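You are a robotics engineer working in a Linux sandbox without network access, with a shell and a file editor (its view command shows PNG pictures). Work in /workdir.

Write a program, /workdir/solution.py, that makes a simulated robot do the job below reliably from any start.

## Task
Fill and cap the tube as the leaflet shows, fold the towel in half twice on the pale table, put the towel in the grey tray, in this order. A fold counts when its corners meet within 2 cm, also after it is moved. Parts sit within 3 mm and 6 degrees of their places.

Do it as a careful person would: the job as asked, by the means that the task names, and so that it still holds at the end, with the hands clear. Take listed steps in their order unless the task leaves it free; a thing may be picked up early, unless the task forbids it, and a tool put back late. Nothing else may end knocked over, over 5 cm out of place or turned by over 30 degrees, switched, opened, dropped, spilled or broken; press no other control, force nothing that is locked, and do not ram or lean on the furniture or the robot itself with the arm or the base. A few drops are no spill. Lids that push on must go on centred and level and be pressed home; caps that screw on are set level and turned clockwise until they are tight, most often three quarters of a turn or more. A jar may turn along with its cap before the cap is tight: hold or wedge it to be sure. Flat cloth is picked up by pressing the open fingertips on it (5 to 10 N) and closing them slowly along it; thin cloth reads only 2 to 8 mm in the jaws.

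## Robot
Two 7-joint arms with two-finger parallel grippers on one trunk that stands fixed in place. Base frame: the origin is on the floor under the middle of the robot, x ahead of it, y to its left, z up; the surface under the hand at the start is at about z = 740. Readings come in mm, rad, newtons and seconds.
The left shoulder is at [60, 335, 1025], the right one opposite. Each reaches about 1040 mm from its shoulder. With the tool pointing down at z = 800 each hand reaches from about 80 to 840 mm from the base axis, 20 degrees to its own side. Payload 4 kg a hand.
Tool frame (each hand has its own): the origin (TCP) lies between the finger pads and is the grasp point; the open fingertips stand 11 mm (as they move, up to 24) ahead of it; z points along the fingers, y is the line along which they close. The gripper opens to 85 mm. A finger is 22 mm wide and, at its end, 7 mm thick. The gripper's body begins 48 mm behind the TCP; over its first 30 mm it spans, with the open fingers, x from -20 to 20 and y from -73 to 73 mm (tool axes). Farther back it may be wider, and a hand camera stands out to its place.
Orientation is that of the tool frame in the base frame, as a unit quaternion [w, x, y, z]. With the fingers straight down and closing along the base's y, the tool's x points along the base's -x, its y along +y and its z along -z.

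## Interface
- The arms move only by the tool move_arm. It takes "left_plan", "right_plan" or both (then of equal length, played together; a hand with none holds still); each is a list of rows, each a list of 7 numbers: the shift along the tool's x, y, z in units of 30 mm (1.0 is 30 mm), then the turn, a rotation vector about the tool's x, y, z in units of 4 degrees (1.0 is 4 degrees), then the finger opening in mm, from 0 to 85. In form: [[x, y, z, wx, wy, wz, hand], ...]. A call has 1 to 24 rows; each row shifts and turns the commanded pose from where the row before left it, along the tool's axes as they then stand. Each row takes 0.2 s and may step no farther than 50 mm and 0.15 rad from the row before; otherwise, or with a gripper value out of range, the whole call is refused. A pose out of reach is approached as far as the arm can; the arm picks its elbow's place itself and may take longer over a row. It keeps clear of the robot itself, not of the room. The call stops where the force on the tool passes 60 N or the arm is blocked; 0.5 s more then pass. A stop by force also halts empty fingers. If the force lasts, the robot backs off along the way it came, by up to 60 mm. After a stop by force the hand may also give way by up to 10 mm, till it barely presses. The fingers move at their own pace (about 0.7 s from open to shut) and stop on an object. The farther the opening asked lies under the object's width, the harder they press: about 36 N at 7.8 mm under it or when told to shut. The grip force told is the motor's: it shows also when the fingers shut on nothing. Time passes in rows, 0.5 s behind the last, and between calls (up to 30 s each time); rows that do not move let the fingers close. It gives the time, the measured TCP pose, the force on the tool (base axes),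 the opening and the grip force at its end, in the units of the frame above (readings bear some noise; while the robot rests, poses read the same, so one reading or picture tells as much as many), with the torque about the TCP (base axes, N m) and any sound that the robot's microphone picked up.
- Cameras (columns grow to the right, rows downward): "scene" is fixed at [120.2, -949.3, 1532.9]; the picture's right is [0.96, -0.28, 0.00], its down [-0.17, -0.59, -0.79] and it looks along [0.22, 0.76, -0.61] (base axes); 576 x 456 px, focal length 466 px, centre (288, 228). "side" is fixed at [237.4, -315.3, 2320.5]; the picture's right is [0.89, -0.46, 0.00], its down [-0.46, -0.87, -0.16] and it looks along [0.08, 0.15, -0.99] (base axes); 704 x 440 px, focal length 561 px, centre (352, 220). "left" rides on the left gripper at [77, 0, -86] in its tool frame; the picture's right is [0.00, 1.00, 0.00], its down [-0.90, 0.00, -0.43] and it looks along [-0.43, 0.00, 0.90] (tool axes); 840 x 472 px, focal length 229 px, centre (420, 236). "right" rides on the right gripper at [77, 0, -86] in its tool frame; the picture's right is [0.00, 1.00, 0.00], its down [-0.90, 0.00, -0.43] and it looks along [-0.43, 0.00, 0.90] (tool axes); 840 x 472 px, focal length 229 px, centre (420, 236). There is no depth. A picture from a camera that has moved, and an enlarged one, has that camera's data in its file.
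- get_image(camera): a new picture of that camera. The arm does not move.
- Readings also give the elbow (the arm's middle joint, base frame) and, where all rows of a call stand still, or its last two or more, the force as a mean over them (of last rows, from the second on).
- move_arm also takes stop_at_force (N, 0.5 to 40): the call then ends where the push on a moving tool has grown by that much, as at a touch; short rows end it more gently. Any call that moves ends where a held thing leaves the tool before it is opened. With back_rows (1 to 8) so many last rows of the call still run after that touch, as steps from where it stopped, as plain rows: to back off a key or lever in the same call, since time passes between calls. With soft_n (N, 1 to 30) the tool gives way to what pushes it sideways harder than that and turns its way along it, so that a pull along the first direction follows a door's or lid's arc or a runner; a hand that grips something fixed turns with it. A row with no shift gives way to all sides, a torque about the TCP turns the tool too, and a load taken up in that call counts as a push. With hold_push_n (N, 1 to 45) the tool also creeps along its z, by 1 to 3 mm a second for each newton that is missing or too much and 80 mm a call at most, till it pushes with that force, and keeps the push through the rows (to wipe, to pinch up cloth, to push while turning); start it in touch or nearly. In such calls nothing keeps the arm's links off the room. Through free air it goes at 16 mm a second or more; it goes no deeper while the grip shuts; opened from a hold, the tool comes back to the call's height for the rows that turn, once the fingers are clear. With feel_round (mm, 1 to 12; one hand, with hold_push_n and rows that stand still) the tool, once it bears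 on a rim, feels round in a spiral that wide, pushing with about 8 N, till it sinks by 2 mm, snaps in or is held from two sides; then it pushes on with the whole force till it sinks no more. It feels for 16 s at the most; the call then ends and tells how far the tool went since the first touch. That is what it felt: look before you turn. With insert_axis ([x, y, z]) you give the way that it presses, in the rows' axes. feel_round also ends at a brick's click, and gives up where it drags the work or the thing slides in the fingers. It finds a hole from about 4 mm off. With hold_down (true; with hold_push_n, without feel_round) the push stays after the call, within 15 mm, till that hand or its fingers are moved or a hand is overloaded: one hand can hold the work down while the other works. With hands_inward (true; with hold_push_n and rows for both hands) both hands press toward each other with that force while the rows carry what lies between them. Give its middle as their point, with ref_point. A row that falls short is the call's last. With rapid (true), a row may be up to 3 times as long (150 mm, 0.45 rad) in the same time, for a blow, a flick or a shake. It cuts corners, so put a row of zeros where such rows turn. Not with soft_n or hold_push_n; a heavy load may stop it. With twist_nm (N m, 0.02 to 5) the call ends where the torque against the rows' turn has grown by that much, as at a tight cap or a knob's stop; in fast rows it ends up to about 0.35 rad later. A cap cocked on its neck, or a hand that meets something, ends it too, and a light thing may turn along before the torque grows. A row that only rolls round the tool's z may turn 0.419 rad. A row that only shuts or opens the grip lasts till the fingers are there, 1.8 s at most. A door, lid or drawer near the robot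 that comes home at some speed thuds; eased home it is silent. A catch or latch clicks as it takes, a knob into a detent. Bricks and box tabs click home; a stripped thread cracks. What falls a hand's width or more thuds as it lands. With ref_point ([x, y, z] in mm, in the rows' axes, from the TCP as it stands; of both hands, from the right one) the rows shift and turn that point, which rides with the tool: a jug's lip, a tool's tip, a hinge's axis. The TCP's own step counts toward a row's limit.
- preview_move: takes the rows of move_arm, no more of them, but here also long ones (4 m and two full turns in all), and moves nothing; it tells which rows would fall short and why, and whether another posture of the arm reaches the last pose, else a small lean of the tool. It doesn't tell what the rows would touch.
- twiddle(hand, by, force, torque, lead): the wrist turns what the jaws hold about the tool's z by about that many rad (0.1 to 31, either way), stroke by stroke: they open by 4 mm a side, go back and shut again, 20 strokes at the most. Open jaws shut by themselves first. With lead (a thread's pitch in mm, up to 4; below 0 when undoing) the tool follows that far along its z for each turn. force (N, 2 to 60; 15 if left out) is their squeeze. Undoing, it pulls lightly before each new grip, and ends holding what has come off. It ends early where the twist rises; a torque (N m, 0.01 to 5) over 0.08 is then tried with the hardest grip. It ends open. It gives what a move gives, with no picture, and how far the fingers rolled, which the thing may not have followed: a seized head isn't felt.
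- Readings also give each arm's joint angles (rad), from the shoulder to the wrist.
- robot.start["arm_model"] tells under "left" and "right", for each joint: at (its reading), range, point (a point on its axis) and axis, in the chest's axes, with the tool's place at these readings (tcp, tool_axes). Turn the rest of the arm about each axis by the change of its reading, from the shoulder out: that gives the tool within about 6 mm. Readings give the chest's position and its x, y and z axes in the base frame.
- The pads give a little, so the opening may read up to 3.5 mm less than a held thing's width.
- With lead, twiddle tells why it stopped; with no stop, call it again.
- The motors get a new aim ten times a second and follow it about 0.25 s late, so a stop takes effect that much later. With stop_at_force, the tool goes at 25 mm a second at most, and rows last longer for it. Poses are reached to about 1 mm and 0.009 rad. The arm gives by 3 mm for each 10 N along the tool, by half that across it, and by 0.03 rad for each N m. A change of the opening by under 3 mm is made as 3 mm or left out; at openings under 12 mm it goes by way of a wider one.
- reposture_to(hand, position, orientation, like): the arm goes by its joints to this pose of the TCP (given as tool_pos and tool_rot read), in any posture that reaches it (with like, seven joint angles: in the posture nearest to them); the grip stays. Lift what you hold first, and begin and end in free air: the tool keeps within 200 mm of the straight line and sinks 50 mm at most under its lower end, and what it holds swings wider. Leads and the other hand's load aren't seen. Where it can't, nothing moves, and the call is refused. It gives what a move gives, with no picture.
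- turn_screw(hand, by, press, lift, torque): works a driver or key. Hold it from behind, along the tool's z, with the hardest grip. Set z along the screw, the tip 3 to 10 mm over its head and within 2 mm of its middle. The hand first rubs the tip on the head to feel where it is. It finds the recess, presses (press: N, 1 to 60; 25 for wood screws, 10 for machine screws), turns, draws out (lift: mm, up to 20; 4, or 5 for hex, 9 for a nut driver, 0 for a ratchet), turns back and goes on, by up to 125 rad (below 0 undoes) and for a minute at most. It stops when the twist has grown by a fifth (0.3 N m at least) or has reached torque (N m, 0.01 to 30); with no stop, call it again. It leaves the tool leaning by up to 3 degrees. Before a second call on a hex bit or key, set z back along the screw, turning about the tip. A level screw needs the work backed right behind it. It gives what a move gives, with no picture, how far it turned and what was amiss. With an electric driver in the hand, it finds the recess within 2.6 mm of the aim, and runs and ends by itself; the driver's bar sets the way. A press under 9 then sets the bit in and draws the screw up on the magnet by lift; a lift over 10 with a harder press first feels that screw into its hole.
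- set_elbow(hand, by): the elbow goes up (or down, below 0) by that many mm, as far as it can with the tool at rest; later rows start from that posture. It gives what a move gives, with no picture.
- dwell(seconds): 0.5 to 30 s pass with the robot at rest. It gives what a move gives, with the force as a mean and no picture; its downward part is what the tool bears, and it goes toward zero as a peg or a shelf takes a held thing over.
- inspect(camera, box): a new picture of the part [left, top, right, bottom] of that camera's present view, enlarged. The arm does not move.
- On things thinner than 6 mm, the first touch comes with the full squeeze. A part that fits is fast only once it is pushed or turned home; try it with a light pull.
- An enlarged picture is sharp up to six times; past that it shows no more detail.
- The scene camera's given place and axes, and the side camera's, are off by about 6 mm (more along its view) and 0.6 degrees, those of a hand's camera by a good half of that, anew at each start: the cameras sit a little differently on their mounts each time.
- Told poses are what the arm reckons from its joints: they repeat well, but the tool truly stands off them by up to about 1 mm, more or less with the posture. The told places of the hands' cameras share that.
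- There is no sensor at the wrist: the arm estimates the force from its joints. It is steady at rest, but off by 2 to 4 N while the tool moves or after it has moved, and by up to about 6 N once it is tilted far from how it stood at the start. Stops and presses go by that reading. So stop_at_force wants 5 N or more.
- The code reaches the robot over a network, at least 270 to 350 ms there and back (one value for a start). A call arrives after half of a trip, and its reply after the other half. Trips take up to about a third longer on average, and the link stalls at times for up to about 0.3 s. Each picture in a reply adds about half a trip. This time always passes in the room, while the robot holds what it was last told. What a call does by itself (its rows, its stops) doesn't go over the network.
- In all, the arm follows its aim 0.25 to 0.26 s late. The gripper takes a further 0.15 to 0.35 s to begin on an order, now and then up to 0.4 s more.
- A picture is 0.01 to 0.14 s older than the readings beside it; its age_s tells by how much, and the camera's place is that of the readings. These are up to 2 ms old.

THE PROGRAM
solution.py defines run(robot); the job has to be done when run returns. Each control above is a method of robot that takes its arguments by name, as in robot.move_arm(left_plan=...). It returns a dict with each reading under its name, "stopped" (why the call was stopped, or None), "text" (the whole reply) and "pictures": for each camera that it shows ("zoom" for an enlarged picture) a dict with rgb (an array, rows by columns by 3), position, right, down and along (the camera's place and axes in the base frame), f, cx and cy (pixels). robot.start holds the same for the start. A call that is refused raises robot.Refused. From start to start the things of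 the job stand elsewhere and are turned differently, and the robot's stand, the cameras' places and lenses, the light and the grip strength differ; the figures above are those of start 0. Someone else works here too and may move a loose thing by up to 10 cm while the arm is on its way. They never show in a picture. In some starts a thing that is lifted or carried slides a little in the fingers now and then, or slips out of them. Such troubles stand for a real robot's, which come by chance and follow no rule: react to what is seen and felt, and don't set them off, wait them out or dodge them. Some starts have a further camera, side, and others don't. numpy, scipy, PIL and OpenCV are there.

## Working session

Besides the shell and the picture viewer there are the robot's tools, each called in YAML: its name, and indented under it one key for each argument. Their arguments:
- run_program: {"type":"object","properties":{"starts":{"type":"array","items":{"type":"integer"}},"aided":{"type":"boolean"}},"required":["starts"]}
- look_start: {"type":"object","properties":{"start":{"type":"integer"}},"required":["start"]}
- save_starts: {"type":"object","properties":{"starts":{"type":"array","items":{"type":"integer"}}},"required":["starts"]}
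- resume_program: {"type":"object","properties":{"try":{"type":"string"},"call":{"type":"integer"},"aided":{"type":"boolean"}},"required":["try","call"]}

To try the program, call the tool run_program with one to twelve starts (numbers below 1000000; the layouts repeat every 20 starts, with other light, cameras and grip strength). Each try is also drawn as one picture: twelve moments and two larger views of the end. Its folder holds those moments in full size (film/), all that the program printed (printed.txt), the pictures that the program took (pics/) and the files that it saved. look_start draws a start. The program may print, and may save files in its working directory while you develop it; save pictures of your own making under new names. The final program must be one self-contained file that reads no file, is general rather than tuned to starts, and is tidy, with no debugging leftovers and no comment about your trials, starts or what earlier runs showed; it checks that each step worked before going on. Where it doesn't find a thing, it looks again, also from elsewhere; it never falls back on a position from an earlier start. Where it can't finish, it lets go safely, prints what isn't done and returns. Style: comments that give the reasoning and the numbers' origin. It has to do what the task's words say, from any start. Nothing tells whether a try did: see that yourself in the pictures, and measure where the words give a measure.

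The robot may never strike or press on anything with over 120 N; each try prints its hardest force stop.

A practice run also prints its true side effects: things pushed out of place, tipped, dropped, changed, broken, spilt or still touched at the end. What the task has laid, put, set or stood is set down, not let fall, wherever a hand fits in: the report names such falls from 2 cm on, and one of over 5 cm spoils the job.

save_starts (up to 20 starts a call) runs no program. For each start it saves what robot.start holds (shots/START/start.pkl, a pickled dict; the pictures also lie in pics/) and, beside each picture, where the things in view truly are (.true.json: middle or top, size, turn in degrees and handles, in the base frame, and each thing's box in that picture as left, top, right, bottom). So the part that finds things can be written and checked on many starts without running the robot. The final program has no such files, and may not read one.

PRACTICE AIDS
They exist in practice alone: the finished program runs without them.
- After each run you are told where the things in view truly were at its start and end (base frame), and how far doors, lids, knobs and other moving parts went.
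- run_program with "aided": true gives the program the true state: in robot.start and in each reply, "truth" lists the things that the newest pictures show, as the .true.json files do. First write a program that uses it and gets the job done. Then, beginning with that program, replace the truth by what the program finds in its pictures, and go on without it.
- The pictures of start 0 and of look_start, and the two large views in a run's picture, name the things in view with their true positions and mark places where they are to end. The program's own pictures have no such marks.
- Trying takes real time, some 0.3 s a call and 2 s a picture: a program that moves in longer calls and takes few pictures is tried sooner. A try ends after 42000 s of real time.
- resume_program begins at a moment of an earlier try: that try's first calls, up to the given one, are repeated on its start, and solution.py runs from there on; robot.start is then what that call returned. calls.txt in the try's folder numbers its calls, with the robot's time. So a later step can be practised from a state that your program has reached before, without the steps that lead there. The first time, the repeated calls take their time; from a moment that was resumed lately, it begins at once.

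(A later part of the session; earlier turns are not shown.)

```bash
cd /workdir && cat src/g_towel.py
```

```text
# ---------------------------------------------------------------- folding the towel

LONG, SHORT = 452.0, 276.0  # the towel's sides
LAYER = 5.0  # how much higher each layer of cloth lies
LEFT, AHEAD = np.array([0.0, 1.0]), np.array([1.0, 0.0])
INSET = 15.0  # from the side edge to the middle of a finger that pinches a corner
BITE = 35.0  # how much cloth a pinch draws up between the pads
ONE_LAYER = 5.1  # the most that a pinch of one layer reads
PARKED = {"left": (400, 260, 1070), "right": (420, -450, 1070)}


class Amiss(Exception):
    """The towel does not lie or hang as the next step needs it."""


def tips_at(xy, height, yaw, lean=(0, 0)):
    """The pose that has the shut fingertips, where the cloth leaves them, so high over the table."""
    pose = Pose(at(xy, TABLE + height), yaw, lean)
    return pose.but(by=-finger_reach(4) * pose.axes[:, 2])


def eased(hand, xy, height, yaw):
    """The same, leaning ahead or back where the arm would be cramped or overstretched."""
    poses = [tips_at(xy, height, yaw, (lean, 0)) for lean in range(-24, 25, 6)]
    return min(poses, key=lambda pose: strain(hand, pose) + length(pose.lean) / 30)


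def nearest_yaw(yaw, near):
    return yaw + 180 * round((near - yaw) / 180)


class TowelJob:
    def __init__(self, arms, board, tube):
        self.arms, self.board, self.tube = arms, board, tube
        self.tray = self.leaflet = None
        self.far = self.left = None  # the x and y of the far left corner of the room for folding
        self.limit = None  # how far out the towel may lie, for the leaflet's sake
        self.handled = False

    # -- looking

    def hover(self, hand, spot, z, yaw):
        """Takes a hand over a spot and looks."""
        here = self.arms.pose(hand)
        self.go({hand: [here.but(z=max(here.p[2], min(z, 960))), Pose(at(spot, z), yaw)]})
        self.arms.raise_elbow(hand)
        return self.arms.look(hand)

    def locate_tray(self, yaw):
        for spot in ([self.tray.centre] if self.tray else []) + [(430, -470), (430, -370), (430, -570)]:
            view = self.hover("right", spot, 1070, yaw)
            tray = find_tray(view)
            if tray and length(tray.centre - spot) > 60:
                view = self.hover("right", tray.centre, 1070, yaw)
                tray = find_tray(view)
            if tray:
                self.tray = tray
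                return view
        raise Failed("the tray was not found")

    def survey(self):
        """Finds the tray, and by it how the right camera sits, then the room for folding."""
        self.park("left", 90)
        sightings = [(self.locate_tray(yaw), np.c_[self.tray.corners, [TRAY_RIM] * 4]) for yaw in (-20, -200, -110)]
        self.arms.mount["right"] = camera_mount(sightings)
        self.tray = find_tray(sightings[-1][0]) or self.tray
        note('mount', self.arms.mount["right"], self.tray.centre, self.tray.half, heading(self.tray.axes[0]))
        for spot in ((470, -160), (540, -130), (400, -200)):
            view = self.hover("right", spot, 1080, -90)
            self.leaflet = rising_line(view, view.blue, 530, 800, 0.04)
            if self.leaflet:
                break
        else:
            raise Failed("the leaflet behind the towel was not found")
        # The hand is 146 mm wide, and the tube's cap 82.
        self.left = min(self.board.corners[:, 1].min() - 15, self.tube.foot[1] - 125, 130)
        foot, normal = self.leaflet
        self.limit = min(585, *((foot @ normal - y * normal[1]) / normal[0] - 50 for y in (self.left, self.left - 280)))
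        self.far = min(555, self.limit)  # the left hand has to reach the folded towel's right edge
        note('lane', self.far, self.left, foot, normal)

    def overlook(self, z, next_yaw):
        """The towel's outline from above, with the left hand out of the way."""
        self.park("left", next_yaw)
        for spot in ((self.far - 110, self.left - 170), self.tray.centre, (380, self.left - 30)):
            outline = Outline(self.hover("right", spot, 1060, -90), z)
            if outline.area > 4000:  # a sixth of the folded towel
                middle = outline.points.mean(axis=0)
                if middle[1] < spot[1] - 150:  # there the fingers hide it
                    outline = Outline(self.hover("right", (spot[0], middle[1]), 1060, -90), z)
                return outline
        raise Failed("the towel was not found")

    def clearance(self, pose):
        """Between the hand, its fingers open, and the leaflet, tube, tray's rim and board."""
        points = pose.to_base(HAND_SHAPE)
        z = points[:, 2]
        foot, normal = self.leaflet
        return min(0.85 * ((foot - points[:, :2]) @ normal + 0.6 * (z - TABLE)).min(),  # it leans back by 31 degrees
                   np.maximum(np.linalg.norm(points[:, :2] - self.tube.foot[:2], axis=1) - Cap.RADIUS, z - 960).min() - 10,
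                   np.maximum(abs(self.tray.distance(points) + 4) - 8, z - TRAY_RIM).min(),
                   np.maximum(self.board.distance(points), z - BOARD - 4).min() + 10)

    # -- moving

    def go(self, ways, step=45.0):
        if not self.arms.move(ways, step):
            note('@SHORT', self.arms.now["stopped"])
            raise Amiss(self.arms.now["stopped"] or "a pose was out of reach")

    def both(self, way, step=45.0):
        """Takes the hands through a list of pairs of poses."""
        self.go(dict(zip(HANDS, map(list, zip(*way)))), step)

    def span(self):
        return length(np.subtract(*(self.arms.pose(hand).to_base([0, 0, finger_reach(4)]) for hand in HANDS)))

    def rest(self):
        """Lets what hangs from the hands stop swinging."""
        self.arms.now = self.arms.robot.dwell(seconds=1.5)

    def park(self, hand, yaw):
        """The left hand comes out from under the other arm first, then rises over the tube."""
        here, parked = self.arms.pose(hand), Pose(PARKED[hand], yaw)
        if length(here.p - parked.p) > 20:
            out = here.but(p=(here.p[0], max(here.p[1], self.left - 30)) if hand == "left" and self.far else here.p,
                           z=max(here.p[2], 880), lean=(0, 0))
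            self.go({hand: [out, out.but(z=max(here.p[2], 1040)), parked]})
            self.arms.raise_elbow(hand)

    def reach_over(self, grips, opening):
        """One hand after the other comes to stand over its grip."""
        for hand in sorted(grips, reverse=True):
            self.arms.opening[hand] = opening
            here, over = self.arms.pose(hand), grips[hand].but(z=860)
            way = [here.but(z=max(here.p[2], 860))]
            if here.p[1] > self.left + 30:  # it passes over the tube, then under the other arm
                way.append(over.but(p=(over.p[0], max(over.p[1], self.left - 20)), z=max(here.p[2] - 30, 860)))
            self.go({hand: [*way, over]})

    def pinch(self, grips, opening, layers=1, push=6, least=1.2):
        """Presses the open fingertips on the cloth, closes them slowly along it and lifts a
        little. True if each hand then holds more than `least` mm of cloth."""
        touch = finger_reach(opening) - finger_reach(4) + 3 * layers + 1
        self.arms.opening.update({hand: opening for hand in grips})
        self.go({hand: grip.but(by=(0, 0, touch + 25)) for hand, grip in grips.items()}, 30)
        self.arms.move({hand: grip.but(by=(0, 0, touch)) for hand, grip in grips.items()}, 13, stop_at_force=15)
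        steps = [*np.arange(opening, 11, -12), 0]
        for _ in range(3):  # the call may end before the fingers are shut
            self.arms.fingers(list(grips), steps, hold_push_n=push)
            widest = max(grips, key=self.arms.width)
            if self.arms.width(widest) < 13 or self.arms.now[widest + "_gripper_force"] > 15:
                break
            steps = [step for step in steps if step < self.arms.width(widest) - 3]
        for hand in grips:  # cloth gives way under a first squeeze, which may then stay at 10 N
            for _ in range(3):
                if self.arms.now[hand + "_gripper_force"] > 22 or self.arms.width(hand) < 1.2:
                    break
                self.arms.fingers([hand], [self.arms.width(hand) + 4, 0])
        note('@pinched', *grips)
        self.arms.move({hand: self.arms.pose(hand).but(by=(0, 0, 35)) for hand in grips}, 20)
        if layers > 1: note('@lifted', *grips)
        return all(self.arms.width(hand) > least for hand in grips)

    def let_go(self, hands, opening=40):
        self.arms.fingers(hands, [opening])
        self.go({hand: self.arms.pose(hand).but(by=(0, 0, 80)) for hand in hands}, 25)

    def put_back(self, hands):
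        """Lowers what these hands still hold to the table, lets go and rises."""
        holding = [hand for hand in hands if self.arms.opening[hand] == 0 and self.arms.width(hand) > 1.2]
        if holding:
            self.arms.move({hand: self.arms.pose(hand).but(z=TABLE + 50) for hand in holding}, 25, stop_at_force=15)
        self.arms.fingers(hands, [60])
        self.arms.move({hand: self.arms.pose(hand).but(z=max(self.arms.pose(hand).p[2], 880)) for hand in hands})

    # -- taking hold

    def tip_grip(self, hand, tip, near_yaw):
        """The fingers come down on either side of a tip and gather it between them."""
        low, high = (5, 290) if hand == "left" else (-290, -5)
        grips = [(tips_at(tip.p + depth * tip.inward, 0, yaw), abs(askew) / 10 + depth / 10 + abs(yaw - near_yaw) / 90)
                 for depth in (25, 35, 45) for askew in (0, -15, 15, -30, 30)
                 for yaw in heading(tip.inward) + askew + 180 * np.arange(-2, 3) if low <= yaw <= high]
        able = [(pose, cost + strain(hand, pose) + max(0, 25 - self.clearance(pose)) / 5) for pose, cost in grips
                if self.clearance(pose) > 6 and strain(hand, pose) < 3]
        return min(able, key=lambda pair: pair[1], default=[None])[0]

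    def take_tip(self, hand, tips, near_yaw):
        """Takes the first of these tips that the hand can get at and hold. True if it did."""
        for tip in [tip for tip in tips if self.tip_grip(hand, tip, near_yaw)][:3]:
            grip = self.tip_grip(hand, tip, near_yaw)
            for push in (6, 10, 10):
                self.reach_over({hand: grip}, 70)
                expected, tip = tip, Outline(self.arms.look(hand), CLOTH + 4, tip.p).tip_near(tip.p, 40)
                grip = tip and self.tip_grip(hand, tip, grip.yaw)
                note('tip', tip)
                if not grip:
                    break
                if length(tip.p - expected.p) < 20 and self.pinch({hand: grip}, 70, push=push):
                    return True
        return False

    @staticmethod
    def hem_grip(hand, tip, edge, near_yaw):
        """Next to a corner, one finger stands 10 mm outside the given edge, the other on the
        cloth. Far from its shoulder the hand leans along the edge."""
        along = tip.edges[edge]
        point = tip.p + INSET * along + (BITE - 22.5) * left_of(along) * (-1 if edge else 1)
        grips = [tips_at(point, 0, nearest_yaw(heading(along), near_yaw), lean * along) for lean in (0, 6, 12, 18)]
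        return min(grips, key=lambda grip: strain(hand, grip) + length(grip.lean) / 12)

    def take_corners(self, corners):
        """corners gives each hand a tip, the edge to pinch it by and about the wrist's yaw. True
        if the hands then hold corners: a fold may look like one, but reads thicker in the jaws."""
        for _ in range(3):
            self.reach_over({hand: self.hem_grip(hand, *corner) for hand, corner in corners.items()}, 45)
            for hand, (tip, edge, yaw) in corners.items():
                seen = Outline(self.arms.look(hand), CLOTH, tip.p).tip_near(tip.p, 30)
                note('@corner', hand, seen)
                if seen is None or abs(seen.angle - 90) > 30:
                    return False
                corners[hand] = seen, edge, yaw
            grips = {hand: self.hem_grip(hand, *corner) for hand, corner in corners.items()}
            if min(map(self.clearance, grips.values())) < 3:
                return False
            held = self.pinch(grips, 45)
            thick = max(map(self.arms.width, grips)) > ONE_LAYER
            if held and not thick:
                return True
            self.put_back(list(grips))
            if thick:
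                break
        return False

    # -- spreading

    def lay_tail(self, yaw):
        """Hangs the towel from the right hand and lays its lower half out as a tail to the left.
        Returns the outline."""
        x, y = self.far - 150, self.left - 50
        self.park("left", 150)
        here = self.arms.pose("right")
        self.go({"right": [here.but(z=max(here.p[2], 950)), Pose([x, y - 60, 1290], yaw, (20, 15)), Pose([x, y, 1310], yaw, (20, 20))]}, 35)
        self.rest()
        self.go({"right": [Pose([x, y - 90, 1260], yaw, (15, 12)), Pose([x, y - 380, 1020], yaw)]}, 35)
        return Outline(self.hover("left", (x, y - 70), 1030, 150))

    def take_side_corner(self, outline):
        """A corner beside the tail with one edge leading to the right hand is the end of the long
        hem. The left hand takes it. Returns which way along x the cloth lay from it, or None."""
        right = self.arms.pose("right")
        ends = [(length(right.p[:2] - tip.p), angle_between(tip.edges[edge], right.p[:2] - tip.p), tip, edge)
                for tip in outline.tips for edge in (0, 1) if tip.clean and tip.p[1] > right.p[1] + 70]
        note('@tail', right.yaw, *[f for e in ends if e[1] < 60 for f in (e[2], 'd%d a%d e%d' % (e[0], e[1], e[3]))])
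        for distance, askew, tip, edge in sorted(ends, key=lambda end: end[:2]):
            grip = self.hem_grip("left", tip, edge, 90)
            if 130 < distance < 280 and askew < 45 and strain("left", grip) < 2 and self.clearance(grip) > 6:
                self.go({"right": right.but(by=(0, -60, -45))}, 25)  # makes room without a pull on the hem
                return (-1 if edge else 1) if self.take_corners({"left": (tip, edge, 90)}) else None
        return None

    def stretch_hem(self, side):
        """Lifts the long hem between the hands and draws it out. Returns their distance, or None
        if that is not the hem's."""
        left, right = (self.arms.pose(hand) for hand in HANDS)
        x, y = self.far - 150, self.left - 40
        # First the rest of the towel is lifted off the hem, and its wing turned toward the left.
        yaw = np.clip(right.yaw - 90 * side, -290, -10)
        self.both([(tips_at(left.p, 100, left.yaw), eased("right", (x + 50 * side, left.p[1] - 210), 360, (right.yaw + yaw) / 2)),
                   (eased("left", (x, y), 340, 90), eased("right", (x, y - 330), 340, yaw))], 35)
        note('@lifted', *HANDS)
        self.arms.move({"right": eased("right", (x, y - 450), 340, yaw)}, 10, stop_at_force=6)
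        span = self.span()
        note('@taut', span, self.arms.now['right_force'])
        return span - 15 if span < 435 else None

    def lay_sheet(self, side, span):
        """Lays the towel out by its long hem so that it trails on the side where it lay when the
        left hand took it; the other way that corner would roll over. The short hem hangs straight
        under the left hand. True if it has landed flat, and then the hands have let go."""
        free, yaw = SHORT - BITE + 5, self.arms.pose("right").yaw
        landing = np.array([self.limit - SHORT / 2 - 5 + side * SHORT / 2, self.left - 40])

        def poses(along, height):  # the right hand is over the tray
            spot = landing - side * along * AHEAD
            return eased("left", spot, height, 90), eased("right", spot - span * LEFT, max(height, 65), yaw)

        for _ in range(2 if span else 0):
            self.both([poses(80, 340), poses(-25, free + 25)], 30)
            self.rest()
            note('@hanging')
            self.both([poses(0, free), poses(60, free - 18), poses(free - 75, 110)], 25)
            corner = Outline(self.arms.look("left"), CLOTH, landing).tip_near(landing + INSET * LEFT, 60)
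            note('@sheet', side, landing, corner)
            if corner and corner.clean:
                self.both([poses(free - 15, 45), poses(free + 10, 24)], 20)
                self.let_go(HANDS, 50)
                return True
        span = 330
        self.both([poses(free - 100, 130)], 30)
        self.put_back(["left"])
        return False

    @staticmethod
    def short_hem(outline):
        """What take_corners needs for the short hem at the towel's left end, or None. A pleat in it
        does no harm, as the hands will draw it out."""
        ends = [tip for tip in outline.tips if abs(tip.angle - 90) < 30 and tip.inward[1] < 0]
        for far in ends:
            for near in ends:
                along = unit(near.p - far.p)
                if SHORT - 70 < far.p[0] - near.p[0] < SHORT + 15 and min(along @ far.edges[0], -along @ near.edges[1]) > 0.75:
                    return {"left": (near, 1, 180), "right": (far, 0, -180)}
        return None

    def spread(self):
        """From any heap to both hands on the corners of a short hem."""
        start = None
        for attempt in range(ATTEMPTS):
            try:
                outline = self.overlook(CLOTH + 7, 150)
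                start = outline.points.mean(axis=0) if start is None else start
                # A corner juts out farthest from a heap. Of a towel that was laid out, it lies flat.
                tips = sorted(outline.tips, key=lambda tip: -length(tip.p - start) - 100 * (tip.clean and self.handled))
                note('@heap', *tips[:3])
                start, self.handled = None, True
                if not self.take_tip("right", tips, -70):
                    continue
                # How the wrist is turned decides whether the corner falls beside, on or under the tail.
                for yaw in YAWS:
                    side = self.take_side_corner(self.lay_tail(yaw))
                    if side and self.lay_sheet(side, self.stretch_hem(side)):
                        outline = self.overlook(CLOTH, 180)
                        note('@laid', *outline.tips)
                        hem = self.short_hem(outline)
                        if hem and self.take_corners(hem):
                            return
                        break
                else:  # what the hand holds may be no corner; the end that lies farthest off is next
                    start = np.array([self.far - 60, self.left - 300])
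                    self.park("left", 150)
                    self.go({"right": [tips_at(start - 60 * AHEAD, 180, yaw), tips_at(start, 45, yaw)]}, 30)
            except Amiss as trouble:
                note('@amiss', trouble)
            self.put_back(HANDS)
        raise Failed("the towel could not be spread")

    # -- folding

    def lower_hem(self, middle, across):
        """The middle and direction of a hem that lies about there, or None unless it lies flat."""
        tips = []
        for hand, side in zip(HANDS, (1, -1)):
            spot = middle + side * SHORT / 2 * across
            tips.append(Outline(self.arms.look(hand), CLOTH, spot).tip_near(spot, 70))
        note('@landed', *tips)
        if not all(tip and tip.clean for tip in tips) or abs(length(tips[0].p - tips[1].p) - SHORT) > 12:
            return None
        return (tips[0].p + tips[1].p) / 2, unit(tips[0].p - tips[1].p)

    def first_fold(self):
        """Lifts the held hem till the towel hangs free, lays half of it out from the lower hem
        on, away from the robot, and brings the held hem back onto that."""
        half, free, span = LONG / 2, LONG - BITE + 5, max(self.span(), 240)  # free is what hangs from the fingertips
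        aim = np.array([self.far - half - 5, self.left - 150]), LEFT

        def poses(hem, back, height, lean=0, shift=0):
            middle, across = hem
            return [tips_at(middle - back * left_of(across) + (side * span / 2 + shift) * across, height,
                            heading(across) % 360 + turned, lean * AHEAD) for side, turned in ((1, 0), (-1, -360))]

        # The hands swing round to stand side by side while the towel comes off the table.
        left, right = (self.arms.pose(hand).p[:2] for hand in HANDS)
        start, way = (left + right) / 2, heading(left - right) % 360
        self.both([poses((start + share * (aim[0] + 80 * AHEAD - start), toward(way + share * (90 - way))), 0, 120 + 260 * share)
                   for share in np.linspace(0, 1, 6)], 30)
        for _ in range(3):
            self.both([poses(aim, 80, 380), poses(aim, -30, free + 16, -6)], 25)
            self.rest()
            note('@hanging')
            # A hem that comes straight down tucks itself under. So it glides in, and is dragged a little.
            self.both([poses(aim, 0, free, -6), poses(aim, 60, free - 18, -6), poses(aim, half + 30, half - 28)], 22)
            hem = self.lower_hem(*aim)
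            if hem:
                break
        else:
            raise Amiss("the lower hem did not land flat")
        # Cloth hangs straight down, so it is laid without a pull on a slope of 45 degrees. On any
        # higher way the fold would roll along, and the surplus would end up as a pleat.
        self.both([poses(hem, half - 5, half - 35, shift=3), poses(hem, 96, 70, shift=10)], 15)
        hem = self.lower_hem(*hem) or hem
        # Let go 26 mm up, the loop in the pinch falls flat and the hem lies 31 mm from the fingers.
        # In the second fold the inner layers will stand out by about 20 mm in all; a shift of
        # 8 mm now shares that between them.
        self.both([poses(hem, 60, 32, shift=12), poses(hem, 37, 18, shift=12)], 15)
        note('@down')
        self.let_go(HANDS, 75)
        note('@FOLD1')
        if DEV: [self.arms.look(hand) for hand in HANDS]

    def folded(self, outline, size):
        """The corners of an outline that is a rectangle of this size; otherwise the fold has failed."""
        rough = outline.corners
        corners = [outline.corner_at(rough[i], unit(rough[i - 1] - rough[i]), unit(rough[i - 3] - rough[i])) for i in range(4)]
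        if any(corner is None for corner in corners):
            raise Amiss("the folded towel has no straight edges")
        sides = np.linalg.norm(corners - np.roll(corners, -1, 0), axis=1)
        note('corners', *corners, 'sides', sides, 'box', 2 * Box(outline.points).half, 'fill', 100 * outline.area / np.prod(2 * Box(outline.points).half))
        if abs(sides - [*size, *size]).max() > 22:
            raise Amiss("the towel does not lie folded edge on edge")
        return np.array(corners)

    def second_fold(self):
        """Takes both ends of the right edge over to the left one."""
        corners = self.folded(self.overlook(CLOTH + 2, 30), (222, 284))
        held, lying = corners[[2, 3]], corners[[1, 0]]  # near, far
        opening, bite, inset = 53, 43, INSET + 3
        free, half = SHORT - 40, SHORT / 2 - 13  # the bend takes up 26 mm
        span = length(held[1] - held[0]) - 2 * inset - 3

        def poses(edge, back, height, lean=0):
            ahead = unit(edge[1] - edge[0])
            return [tips_at(edge[0] + along * ahead - back * left_of(ahead), height, heading(ahead) + turned, lean * left_of(ahead))
                    for along, turned in ((inset, 0), (inset + span, -180))]

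        # The lean puts one finger on the table and the other on two layers. One layer reads under 5 mm.
        grips = dict(zip(HANDS, poses(held, opening / 2 - bite, 0, 4)))
        self.reach_over(grips, opening)
        if DEV: [self.arms.look(hand) for hand in HANDS]
        if not self.pinch(grips, opening, 2, 8, least=4.9):
            raise Amiss("both layers of the edge could not be taken")
        self.both([poses(held, -45, 45), poses(held, half - free + 5, free - half + 3)], 15)
        # The lower layer's edge springs 32 mm ahead when it is let go, and is to lie 9 mm short.
        for way in (((half + 5, free - half), (95, 70)), ((65, 42), (41, 32))):
            ahead = unit(lying[1] - lying[0])
            seen = [Outline(self.arms.look(hand), CLOTH + 4, spot).corner_at(spot, side * ahead, -left_of(ahead))
                    for hand, spot, side in zip(HANDS, lying, (1, -1))]
            note('@lying', *seen)
            if any(corner is None for corner in seen):
                raise Amiss("the lower edge is not where it was")
            lying = np.array(seen)
            self.both([poses(lying, *point) for point in way], 15)
        note('@down')
        self.let_go(HANDS, 70)
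        note('@FOLD2')
        if DEV: [self.arms.look(hand) for hand in HANDS]

    def put_in_tray(self):
        """Takes all four layers by the end with the corners, which keeps those together, and lays
        the packet along the tray toward the robot."""
        corners = self.folded(self.overlook(CLOTH + 3 * LAYER, 180), (218, 132))
        end, other = corners[[1, 2]].mean(axis=0), corners[[0, 3]].mean(axis=0)
        inward, size = unit(other - end), length(other - end)
        opening, bite, aside = 80, 60, 15
        grip = tips_at(end + (bite - opening / 2) * inward + aside * left_of(inward), 0, heading(inward) - 90, 5 * inward)
        self.reach_over({"right": grip}, opening)
        if not self.pinch({"right": grip}, opening, 4, 10, least=9):
            raise Amiss("all layers of the folded towel could not be taken")
        free = size - bite + 10

        def pose(along, height):  # along the tray from where the lower end is to lie
            ahead = self.tray.axes[0]
            return tips_at(self.tray.centre + (size / 2 - 5 - along) * ahead + aside * left_of(ahead), height + 4, heading(ahead) - 90)

        self.go({"right": [tips_at(end + 110 * inward, 100, grip.yaw), tips_at(end + 150 * inward, free + 60, grip.yaw),
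                           pose(size / 2, free + 90)]}, 22)
        note('@hanging')
        self.tray = find_tray(self.arms.look("right")) or self.tray
        note('tray', self.tray.centre, self.tray.half, heading(self.tray.axes[0]))
        self.go({"right": [pose(20, free + 60), pose(-35, free + 32)]}, 25)
        self.rest()
        note('@over')
        self.go({"right": [pose(-30, free), pose(25, free - 20), pose(free - 35, 55), pose(free - 5, 22)]}, 15)
        note('@down')
        self.arms.fingers(["right"], [25, 35, 45, 55])  # slowly, or the top layer would flip back
        self.let_go(["right"], 75)
        note('@TRAY')
        view = self.hover("right", self.tray.centre, 1000, -90)
        self.tray = find_tray(view) or self.tray
        corners = self.folded(Outline(view, CLOTH + 4 + 3 * LAYER), (218, 132))
        note('inside', self.tray.distance(corners))
        if DEV: [self.arms.enlarge("right", self.hover("right", corners[1] + d, z, yaw), [at(corners[1], 755)], 50) for d, z, yaw in (([0, -77], 860, -90), ([-15, 15], 830, -45))]
        if self.tray.distance(corners).max() > -8:
            raise Amiss("the towel does not lie inside the tray")

    def run(self):
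        self.survey()
        for _ in range(ROUNDS):
            self.spread()
            try:
                self.first_fold()
                self.second_fold()
                self.put_in_tray()
                return
            except Amiss as trouble:
                note('@AMISS', trouble)
                self.put_back(HANDS)
        raise Failed("the towel could not be folded and laid in the tray")
```

run_program:
  starts: [60,61,62,64,65,66,67,68,69,70,72,73]
  aided: true

```text
start 60: the program ran to its end; ended at 521 s after 281 calls; force stops 0; side effects: none; picture: runs/036_start60/film.png
truly, at the start (base frame, mm): clear tube middle [503.0, 201.0, 837.0], turned -99.0 degrees; practice shuttle middle [294.0, 255.0, 790.0], turned 95.0 degrees; practice shuttle middle [372.0, 285.0, 790.0], turned -165.0 degrees; practice shuttle middle [462.0, 306.0, 790.0], turned -138.0 degrees; practice shuttle middle [403.0, 163.0, 790.0], turned 95.0 degrees; pull cap middle [299.0, 153.0, 761.0], turned 95.0 degrees; towel middle [338.0, -124.0, 761.0], its own corners [[247.0, -118.0, 743.0], [323.0, -68.0, 743.0], [306.0, -39.0, 774.0], [440.0, -260.0, 754.0]], 25% lying open; pale table top [615.0, -125.0, 740.0], turned -90.0 degrees; grey tray top [419.0, -487.0, 744.0], turned 91.0 degrees; shuttle board middle [398.0, 213.0, 746.0], turned -85.0 degrees
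truly, at the end (base frame, mm): clear tube middle [503.0, 200.0, 837.0], turned -102.0 degrees; practice shuttle middle [506.0, 198.0, 873.0], turned 95.0 degrees; practice shuttle middle [504.0, 198.0, 847.0], turned -166.0 degrees; practice shuttle middle [503.0, 199.0, 821.0], turned -135.0 degrees; practice shuttle middle [503.0, 199.0, 794.0], turned 88.0 degrees; pull cap middle [503.0, 200.0, 932.0], turned 98.0 degrees; towel middle [411.0, -98.0, 746.0], its own corners [[304.0, 41.0, 749.0], [308.0, -235.0, 759.0], [308.0, -245.0, 743.0], [296.0, 34.0, 743.0]], 51% lying open; pale table top [615.0, -125.0, 740.0], turned -90.0 degrees; grey tray top [419.0, -487.0, 744.0], turned 91.0 degrees; tube leaflet middle [743.0, -179.0, 873.0], turned -89.0 degrees; grey tray middle [419.0, -487.0, 755.0], turned -89.0 degrees; shuttle board middle [399.0, 212.0, 746.0], turned -85.0 degrees
EXC Failed('the towel could not be folded and laid in the tray')

start 61: the program ran to its end; ended at 385 s after 233 calls; force stops 0; side effects: none; picture: runs/036_start61/film.png
truly, at the start (base frame, mm): clear tube middle [470.0, 105.0, 835.0], turned -22.0 degrees; practice shuttle middle [287.0, 327.0, 790.0], turned -119.0 degrees; practice shuttle middle [401.0, 281.0, 790.0], turned 83.0 degrees; practice shuttle middle [497.0, 331.0, 787.0], turned -146.0 degrees; practice shuttle middle [388.0, 180.0, 790.0], turned 83.0 degrees; pull cap middle [285.0, 192.0, 761.0], turned 83.0 degrees; towel middle [370.0, -163.0, 762.0], its own corners [[273.0, -147.0, 744.0], [350.0, -103.0, 744.0], [354.0, -79.0, 764.0], [448.0, -313.0, 751.0]], 27% lying open; pale table top [615.0, -125.0, 740.0], turned -90.0 degrees; grey tray top [384.0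, -503.0, 744.0], turned 90.0 degrees; shuttle board middle [394.0, 230.0, 746.0], turned -97.0 degrees
truly, at the end (base frame, mm): clear tube middle [483.0, 166.0, 837.0], turned -22.0 degrees; practice shuttle middle [484.0, 165.0, 873.0], turned -119.0 degrees; practice shuttle middle [482.0, 166.0, 821.0], turned 86.0 degrees; practice shuttle middle [483.0, 165.0, 847.0], turned -143.0 degrees; practice shuttle middle [482.0, 166.0, 794.0], turned 84.0 degrees; pull cap middle [483.0, 166.0, 932.0], turned 93.0 degrees; towel middle [382.0, -201.0, 747.0], its own corners [[259.0, 18.0, 743.0], [535.0, 11.0, 743.0], [389.0, -339.0, 743.0], [233.0, -375.0, 751.0]], 86% lying open; pale table top [615.0, -125.0, 740.0], turned -90.0 degrees; grey tray top [384.0, -503.0, 744.0], turned 90.0 degrees; tube leaflet middle [743.0, -94.0, 873.0], turned -75.0 degrees; shuttle board middle [394.0, 230.0, 746.0], turned -97.0 degrees
EXC Failed('the towel could not be spread')

start 62: the program ran to its end; ended at 440 s after 270 calls; force stops 0; side effects: none; picture: runs/036_start62/film.png
truly, at the start (base frame, mm): clear tube middle [494.0, 158.0, 837.0], turned -95.0 degrees; practice shuttle middle [299.0, 277.0, 790.0], turned 85.0 degrees; practice shuttle middle [392.0, 298.0, 790.0], turned 143.0 degrees; practice shuttle middle [498.0, 260.0, 790.0], turned 85.0 degrees; practice shuttle middle [390.0, 167.0, 790.0], turned 85.0 degrees; pull cap middle [293.0, 115.0, 759.0], turned -92.0 degrees; towel middle [391.0, -144.0, 762.0], its own corners [[302.0, -143.0, 743.0], [372.0, -91.0, 744.0], [358.0, -55.0, 769.0], [507.0, -269.0, 758.0]], 26% lying open; pale table top [615.0, -125.0, 740.0], turned -90.0 degrees; grey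 tray top [400.0, -482.0, 744.0], turned 91.0 degrees; shuttle board middle [394.0, 217.0, 746.0], turned -95.0 degrees; tube leaflet middle [751.0, -83.0, 873.0], turned -108.0 degrees
truly, at the end (base frame, mm): clear tube middle [495.0, 157.0, 837.0], turned -95.0 degrees; practice shuttle middle [496.0, 157.0, 874.0], turned 84.0 degrees; practice shuttle middle [496.0, 157.0, 847.0], turned 137.0 degrees; practice shuttle middle [496.0, 156.0, 794.0], turned 84.0 degrees; practice shuttle middle [496.0, 156.0, 821.0], turned 80.0 degrees; pull cap middle [495.0, 157.0, 932.0], turned -79.0 degrees; towel middle [417.0, -132.0, 746.0], its own corners [[305.0, 4.0, 753.0], [319.0, -268.0, 760.0], [319.0, -281.0, 746.0], [296.0, -5.0, 743.0]], 52% lying open; pale table top [615.0, -125.0, 740.0], turned -90.0 degrees; grey tray top [400.0, -482.0, 744.0], turned 91.0 degrees; tube leaflet middle [751.0, -83.0, 873.0], turned -108.0 degrees; grey tray middle [400.0, -482.0, 755.0], turned -89.0 degrees
EXC Failed('the towel could not be folded and laid in the tray')

start 64: the program ran to its end; ended at 495 s after 277 calls; force stops 0; side effects: none; picture: runs/036_start64/film.png
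truly, at the start (base frame, mm): clear tube middle [510.0, 173.0, 837.0], turned -162.0 degrees; practice shuttle middle [295.0, 333.0, 787.0], turned 179.0 degrees; practice shuttle middle [405.0, 297.0, 790.0], turned 107.0 degrees; practice shuttle middle [497.0, 322.0, 790.0], turned -8.0 degrees; practice shuttle middle [425.0, 112.0, 787.0], turned -83.0 degrees; pull cap middle [321.0, 158.0, 761.0], turned -168.0 degrees; towel middle [412.0, -179.0, 761.0], its own corners [[317.0, -177.0, 743.0], [386.0, -122.0, 743.0], [408.0, -80.0, 747.0], [518.0, -308.0, 750.0]], 29% lying open; pale table top [615.0, -125.0, 740.0], turned -90.0 degrees; grey tray top [403.0, -485.0, 744.0], turned 100.0 degrees; shuttle board middle [416.0, 228.0, 746.0], turned -86.0 degrees; tube leaflet middle [799.0, 7.0, 873.0], turned -77.0 degrees
truly, at the end (base frame, mm): clear tube middle [511.0, 174.0, 837.0], turned -162.0 degrees; practice shuttle middle [512.0, 174.0, 873.0], turned 177.0 degrees; practice shuttle middle [511.0, 173.0, 847.0], turned 103.0 degrees; practice shuttle middle [510.0, 174.0, 821.0], turned -10.0 degrees; practice shuttle middle [510.0, 174.0, 794.0], turned -77.0 degrees; pull cap middle [511.0, 174.0, 932.0], turned -168.0 degrees; towel middle [409.0, -485.0, 757.0], its own corners [[292.0, -440.0, 756.0], [302.0, -435.0, 752.0], [287.0, -452.0, 747.0], [281.0, -449.0, 758.0]], 27% lying open; pale table top [615.0, -125.0, 740.0], turned -90.0 degrees; grey tray top [403.0, -485.0, 744.0], turned 100.0 degrees; grey tray middle [403.0, -485.0, 755.0], turned -80.0 degrees; shuttle board middle [416.0, 228.0, 746.0], turned -86.0 degrees

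start 65: the program ran to its end; ended at 516 s after 288 calls; force stops 0; side effects: none; picture: runs/036_start65/film.png
truly, at the start (base frame, mm): clear tube middle [523.0, 196.0, 837.0], turned -106.0 degrees; practice shuttle middle [350.0, 375.0, 790.0], turned -2.0 degrees; practice shuttle middle [462.0, 328.0, 790.0], turned -123.0 degrees; practice shuttle middle [556.0, 314.0, 790.0], turned 68.0 degrees; practice shuttle middle [423.0, 225.0, 790.0], turned 74.0 degrees; pull cap middle [323.0, 253.0, 761.0], turned 74.0 degrees; towel middle [419.0, -36.0, 762.0], its own corners [[333.0, -16.0, 743.0], [412.0, 19.0, 744.0], [398.0, 51.0, 772.0], [492.0, -188.0, 754.0]], 26% lying open; pale table top [665.0, -75.0, 740.0], turned -90.0 degrees; grey tray top [440.0, -438.0, 744.0], turned 97.0 degrees; shuttle board middle [437.0, 273.0, 746.0], turned -106.0 degrees
truly, at the end (base frame, mm): clear tube middle [523.0, 195.0, 837.0], turned -106.0 degrees; practice shuttle middle [525.0, 194.0, 873.0], turned -3.0 degrees; practice shuttle middle [524.0, 196.0, 847.0], turned -123.0 degrees; practice shuttle middle [523.0, 196.0, 821.0], turned 59.0 degrees; practice shuttle middle [523.0, 196.0, 794.0], turned 73.0 degrees; pull cap middle [523.0, 195.0, 932.0], turned 68.0 degrees; towel middle [443.0, -437.0, 759.0], its own corners [[332.0, -377.0, 747.0], [318.0, -385.0, 747.0], [304.0, -396.0, 751.0], [446.0, -392.0, 746.0]], 28% lying open; pale table top [665.0, -75.0, 740.0], turned -90.0 degrees; grey tray top [440.0, -438.0, 744.0], turned 97.0 degrees; grey tray middle [440.0, -438.0, 755.0], turned -83.0 degrees; shuttle board middle [437.0, 273.0, 746.0], turned -106.0 degrees

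start 66: the program ran to its end; ended at 590 s after 292 calls; force stops 0; side effects: none; picture: runs/036_start66/film.png
truly, at the start (base frame, mm): clear tube middle [522.0, 144.0, 837.0], turned -93.0 degrees; practice shuttle middle [317.0, 314.0, 788.0], turned 152.0 degrees; practice shuttle middle [423.0, 250.0, 790.0], turned 87.0 degrees; practice shuttle middle [532.0, 276.0, 790.0], turned 66.0 degrees; practice shuttle middle [404.0, 134.0, 790.0], turned 173.0 degrees; pull cap middle [315.0, 195.0, 761.0], turned 5.0 degrees; towel middle [463.0, -125.0, 760.0], its own corners [[371.0, -124.0, 743.0], [436.0, -69.0, 744.0], [433.0, -36.0, 748.0], [591.0, -231.0, 748.0]], 27% lying open; pale table top [615.0, -125.0, 740.0], turned -90.0 degrees; grey tray top [380.0, -477.0, 744.0], turned 91.0 degrees; shuttle board middle [421.0, 198.0, 746.0], turned -93.0 degrees
truly, at the end (base frame, mm): clear tube middle [523.0, 144.0, 837.0], turned -92.0 degrees; practice shuttle middle [525.0, 144.0, 873.0], turned 151.0 degrees; practice shuttle middle [524.0, 145.0, 847.0], turned 92.0 degrees; practice shuttle middle [524.0, 145.0, 821.0], turned 66.0 degrees; practice shuttle middle [524.0, 145.0, 794.0], turned 157.0 degrees; pull cap middle [523.0, 144.0, 932.0], turned 9.0 degrees; towel middle [390.0, -297.0, 756.0], its own corners [[510.0, -416.0, 750.0], [513.0, -281.0, 743.0], [466.0, -218.0, 743.0], [269.0, -209.0, 743.0]], 39% lying open; pale table top [615.0, -125.0, 740.0], turned -90.0 degrees; grey tray top [380.0, -477.0, 744.0], turned 91.0 degrees; grey tray middle [380.0, -477.0, 755.0], turned -89.0 degrees; shuttle board middle [421.0, 198.0, 746.0], turned -93.0 degrees; tube leaflet middle [780.0, -74.0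, 873.0], turned -107.0 degrees
EXC Failed('the towel could not be spread')

start 67: the program ran to its end; ended at 483 s after 255 calls; force stops 0; side effects: none; picture: runs/036_start67/film.png
truly, at the start (base frame, mm): clear tube middle [546.0, 216.0, 837.0], turned -94.0 degrees; practice shuttle middle [338.0, 304.0, 790.0], turned 64.0 degrees; practice shuttle middle [450.0, 326.0, 790.0], turned 86.0 degrees; practice shuttle middle [567.0, 379.0, 787.0], turned -90.0 degrees; practice shuttle middle [443.0, 224.0, 790.0], turned 86.0 degrees; pull cap middle [340.0, 172.0, 760.0], turned 28.0 degrees; towel middle [477.0, -116.0, 760.0], its own corners [[382.0, -133.0, 743.0], [436.0, -62.0, 743.0], [434.0, -35.0, 759.0], [619.0, -211.0, 752.0]], 27% lying open; pale table top [665.0, -75.0, 740.0], turned -90.0 degrees; grey tray top [473.0, -445.0, 744.0], turned 91.0 degrees; shuttle board middle [446.0, 274.0, 746.0], turned -94.0 degrees
truly, at the end (base frame, mm): clear tube middle [548.0, 216.0, 837.0], turned -94.0 degrees; practice shuttle middle [549.0, 215.0, 873.0], turned 65.0 degrees; practice shuttle middle [549.0, 216.0, 821.0], turned 87.0 degrees; practice shuttle middle [548.0, 215.0, 847.0], turned -90.0 degrees; practice shuttle middle [549.0, 216.0, 794.0], turned 91.0 degrees; pull cap middle [548.0, 216.0, 932.0], turned 22.0 degrees; towel middle [426.0, -70.0, 747.0], its own corners [[373.0, 74.0, 772.0], [384.0, -200.0, 755.0], [314.0, -210.0, 743.0], [311.0, 65.0, 743.0]], 51% lying open; pale table top [665.0, -75.0, 740.0], turned -90.0 degrees; grey tray top [473.0, -445.0, 744.0], turned 91.0 degrees; grey tray middle [473.0, -445.0, 755.0], turned -89.0 degrees; tube leaflet middle [798.0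, -35.0, 873.0], turned -91.0 degrees
EXC Failed('the towel could not be folded and laid in the tray')

start 68: the program ran to its end; ended at 485 s after 268 calls; force stops 0; side effects: none; picture: runs/036_start68/film.png
truly, at the start (base frame, mm): clear tube middle [563.0, 223.0, 837.0], turned -89.0 degrees; practice shuttle middle [357.0, 321.0, 790.0], turned 91.0 degrees; practice shuttle middle [457.0, 323.0, 790.0], turned 91.0 degrees; practice shuttle middle [555.0, 364.0, 790.0], turned 9.0 degrees; practice shuttle middle [464.0, 182.0, 790.0], turned 164.0 degrees; pull cap middle [355.0, 219.0, 761.0], turned 91.0 degrees; towel middle [429.0, -22.0, 761.0], its own corners [[334.0, -24.0, 743.0], [400.0, 33.0, 744.0], [399.0, 66.0, 747.0], [550.0, -137.0, 758.0]], 27% lying open; pale table top [665.0, -75.0, 740.0], turned -90.0 degrees; grey tray top [424.0, -439.0, 744.0], turned 94.0 degrees; shuttle board middle [458.0, 271.0, 746.0], turned -89.0 degrees
truly, at the end (base frame, mm): clear tube middle [564.0, 222.0, 837.0], turned -89.0 degrees; practice shuttle middle [564.0, 223.0, 873.0], turned 92.0 degrees; practice shuttle middle [565.0, 224.0, 847.0], turned 93.0 degrees; practice shuttle middle [564.0, 223.0, 821.0], turned 8.0 degrees; practice shuttle middle [564.0, 223.0, 794.0], turned 157.0 degrees; pull cap middle [564.0, 222.0, 932.0], turned 96.0 degrees; towel middle [436.0, -445.0, 760.0], its own corners [[315.0, -395.0, 747.0], [301.0, -399.0, 751.0], [298.0, -410.0, 756.0], [456.0, -414.0, 747.0]], 28% lying open; pale table top [665.0, -75.0, 740.0], turned -90.0 degrees; grey tray top [424.0, -439.0, 744.0], turned 94.0 degrees; grey tray middle [424.0, -439.0, 755.0], turned -86.0 degrees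; shuttle board middle [458.0, 271.0, 746.0], turned -89.0 degrees

start 69: the program ran to its end; ended at 488 s after 281 calls; force stops 0; side effects: none; picture: runs/036_start69/film.png
truly, at the start (base frame, mm): clear tube middle [529.0, 202.0, 837.0], turned -103.0 degrees; practice shuttle middle [352.0, 346.0, 790.0], turned 77.0 degrees; practice shuttle middle [450.0, 325.0, 790.0], turned 77.0 degrees; practice shuttle middle [547.0, 334.0, 790.0], turned -145.0 degrees; practice shuttle middle [428.0, 180.0, 790.0], turned 64.0 degrees; pull cap middle [326.0, 248.0, 761.0], turned 77.0 degrees; towel middle [472.0, -61.0, 761.0], its own corners [[376.0, -45.0, 743.0], [455.0, -1.0, 743.0], [454.0, 26.0, 757.0], [566.0, -194.0, 747.0]], 27% lying open; pale table top [665.0, -75.0, 740.0], turned -90.0 degrees; grey tray top [475.0, -448.0, 744.0], turned 90.0 degrees; shuttle board middle [439.0, 274.0, 746.0], turned -103.0 degrees; tube leaflet middle [763.0, -56.0, 873.0], turned -99.0 degrees
truly, at the end (base frame, mm): clear tube middle [530.0, 202.0, 837.0], turned -101.0 degrees; practice shuttle middle [532.0, 201.0, 873.0], turned 82.0 degrees; practice shuttle middle [530.0, 202.0, 847.0], turned 78.0 degrees; practice shuttle middle [529.0, 202.0, 821.0], turned -137.0 degrees; practice shuttle middle [529.0, 202.0, 794.0], turned 71.0 degrees; pull cap middle [530.0, 202.0, 933.0], turned 75.0 degrees; towel middle [468.0, -447.0, 755.0], its own corners [[360.0, -383.0, 756.0], [355.0, -385.0, 747.0], [349.0, -402.0, 747.0], [362.0, -386.0, 766.0]], 27% lying open; pale table top [665.0, -75.0, 740.0], turned -90.0 degrees; grey tray top [475.0, -448.0, 744.0], turned 90.0 degrees; grey tray middle [475.0, -448.0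, 755.0], turned -90.0 degrees; shuttle board middle [439.0, 274.0, 746.0], turned -103.0 degrees

start 70: the program ran to its end; ended at 436 s after 254 calls; force stops 0; side effects: none; picture: runs/036_start70/film.png
truly, at the start (base frame, mm): clear tube middle [473.0, 146.0, 837.0], turned -113.0 degrees; practice shuttle middle [278.0, 357.0, 787.0], turned 65.0 degrees; practice shuttle middle [372.0, 329.0, 790.0], turned 47.0 degrees; practice shuttle middle [474.0, 265.0, 790.0], turned 39.0 degrees; practice shuttle middle [373.0, 187.0, 790.0], turned 88.0 degrees; pull cap middle [266.0, 150.0, 761.0], turned -140.0 degrees; towel middle [412.0, -82.0, 761.0], its own corners [[319.0, -77.0, 743.0], [394.0, -23.0, 743.0], [404.0, 4.0, 743.0], [520.0, -211.0, 748.0]], 27% lying open; pale table top [615.0, -125.0, 740.0], turned -90.0 degrees; grey tray top [387.0, -510.0, 744.0], turned 80.0 degrees; shuttle board middle [375.0, 237.0, 746.0], turned -92.0 degrees
truly, at the end (base frame, mm): clear tube middle [473.0, 147.0, 837.0], turned -113.0 degrees; practice shuttle middle [475.0, 145.0, 873.0], turned 77.0 degrees; practice shuttle middle [475.0, 146.0, 847.0], turned 36.0 degrees; practice shuttle middle [475.0, 147.0, 821.0], turned 31.0 degrees; practice shuttle middle [475.0, 147.0, 794.0], turned 88.0 degrees; pull cap middle [473.0, 147.0, 932.0], turned -140.0 degrees; towel middle [429.0, -68.0, 752.0], its own corners [[322.0, 7.0, 753.0], [330.0, 3.0, 743.0], [324.0, -5.0, 743.0], [323.0, 3.0, 768.0]], 27% lying open; pale table top [615.0, -125.0, 740.0], turned -90.0 degrees; grey tray top [387.0, -510.0, 744.0], turned 80.0 degrees; tube leaflet middle [773.0, -41.0, 873.0], turned -76.0 degrees; shuttle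 board middle [375.0, 237.0, 746.0], turned -92.0 degrees
EXC Failed('the towel could not be folded and laid in the tray')

start 72: the program ran to its end; ended at 636 s after 343 calls; force stops 0; side effects: none; picture: runs/036_start72/film.png
truly, at the start (base frame, mm): clear tube middle [497.0, 153.0, 837.0], turned -76.0 degrees; practice shuttle middle [300.0, 273.0, 790.0], turned 90.0 degrees; practice shuttle middle [400.0, 274.0, 790.0], turned 90.0 degrees; practice shuttle middle [488.0, 336.0, 787.0], turned -53.0 degrees; practice shuttle middle [401.0, 172.0, 790.0], turned 90.0 degrees; pull cap middle [304.0, 153.0, 761.0], turned 102.0 degrees; towel middle [332.0, -115.0, 761.0], its own corners [[241.0, -95.0, 743.0], [325.0, -60.0, 744.0], [322.0, -26.0, 777.0], [414.0, -272.0, 755.0]], 27% lying open; pale table top [615.0, -125.0, 740.0], turned -90.0 degrees; grey tray top [390.0, -526.0, 744.0], turned 88.0 degrees; tube leaflet middle [731.0, -89.0, 873.0], turned -98.0 degrees; shuttle board middle [400.0, 222.0, 746.0], turned -90.0 degrees
truly, at the end (base frame, mm): clear tube middle [497.0, 154.0, 837.0], turned -76.0 degrees; practice shuttle middle [498.0, 153.0, 873.0], turned 88.0 degrees; practice shuttle middle [498.0, 154.0, 821.0], turned 99.0 degrees; practice shuttle middle [497.0, 154.0, 847.0], turned -55.0 degrees; practice shuttle middle [498.0, 154.0, 794.0], turned 104.0 degrees; pull cap middle [497.0, 154.0, 932.0], turned 104.0 degrees; towel middle [393.0, -529.0, 756.0], its own corners [[292.0, -455.0, 750.0], [296.0, -455.0, 756.0], [281.0, -464.0, 764.0], [288.0, -465.0, 747.0]], 26% lying open; pale table top [615.0, -125.0, 740.0], turned -90.0 degrees; grey tray top [390.0, -526.0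, 744.0], turned 88.0 degrees; grey tray middle [390.0, -526.0, 755.0], turned -92.0 degrees; shuttle board middle [400.0, 222.0, 746.0], turned -89.0 degrees

start 73: the program ran to its end; ended at 722 s after 337 calls; force stops 0; side effects: court towel is still touched; picture: runs/036_start73/film.png
truly, at the start (base frame, mm): clear tube middle [543.0, 262.0, 837.0], turned -83.0 degrees; practice shuttle middle [328.0, 338.0, 790.0], turned 97.0 degrees; practice shuttle middle [435.0, 385.0, 790.0], turned -38.0 degrees; practice shuttle middle [527.0, 363.0, 790.0], turned 97.0 degrees; practice shuttle middle [440.0, 249.0, 790.0], turned 97.0 degrees; pull cap middle [337.0, 237.0, 761.0], turned 97.0 degrees; towel middle [461.0, -49.0, 761.0], its own corners [[365.0, -53.0, 743.0], [430.0, 7.0, 743.0], [431.0, 33.0, 746.0], [588.0, -160.0, 752.0]], 27% lying open; pale table top [665.0, -75.0, 740.0], turned -90.0 degrees; grey tray top [424.0, -471.0, 744.0], turned 86.0 degrees; shuttle board middle [434.0, 299.0, 746.0], turned -83.0 degrees
truly, at the end (base frame, mm): clear tube middle [544.0, 261.0, 837.0], turned -83.0 degrees; practice shuttle middle [545.0, 260.0, 873.0], turned 98.0 degrees; practice shuttle middle [544.0, 260.0, 847.0], turned -38.0 degrees; practice shuttle middle [544.0, 261.0, 794.0], turned 92.0 degrees; practice shuttle middle [544.0, 261.0, 821.0], turned 96.0 degrees; pull cap middle [544.0, 261.0, 932.0], turned 99.0 degrees; towel middle [398.0, -129.0, 762.0], its own corners [[561.0, 69.0, 743.0], [323.0, 99.0, 765.0], [289.0, -260.0, 800.0], [429.0, -361.0, 745.0]], 76% lying open; pale table top [665.0, -75.0, 740.0], turned -90.0 degrees; grey tray top [424.0, -471.0, 744.0], turned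 86.0 degrees; grey tray middle [424.0, -471.0, 755.0], turned -94.0 degrees; shuttle board middle [434.0, 299.0, 746.0], turned -83.0 degrees
EXC SystemError('time limit')
```

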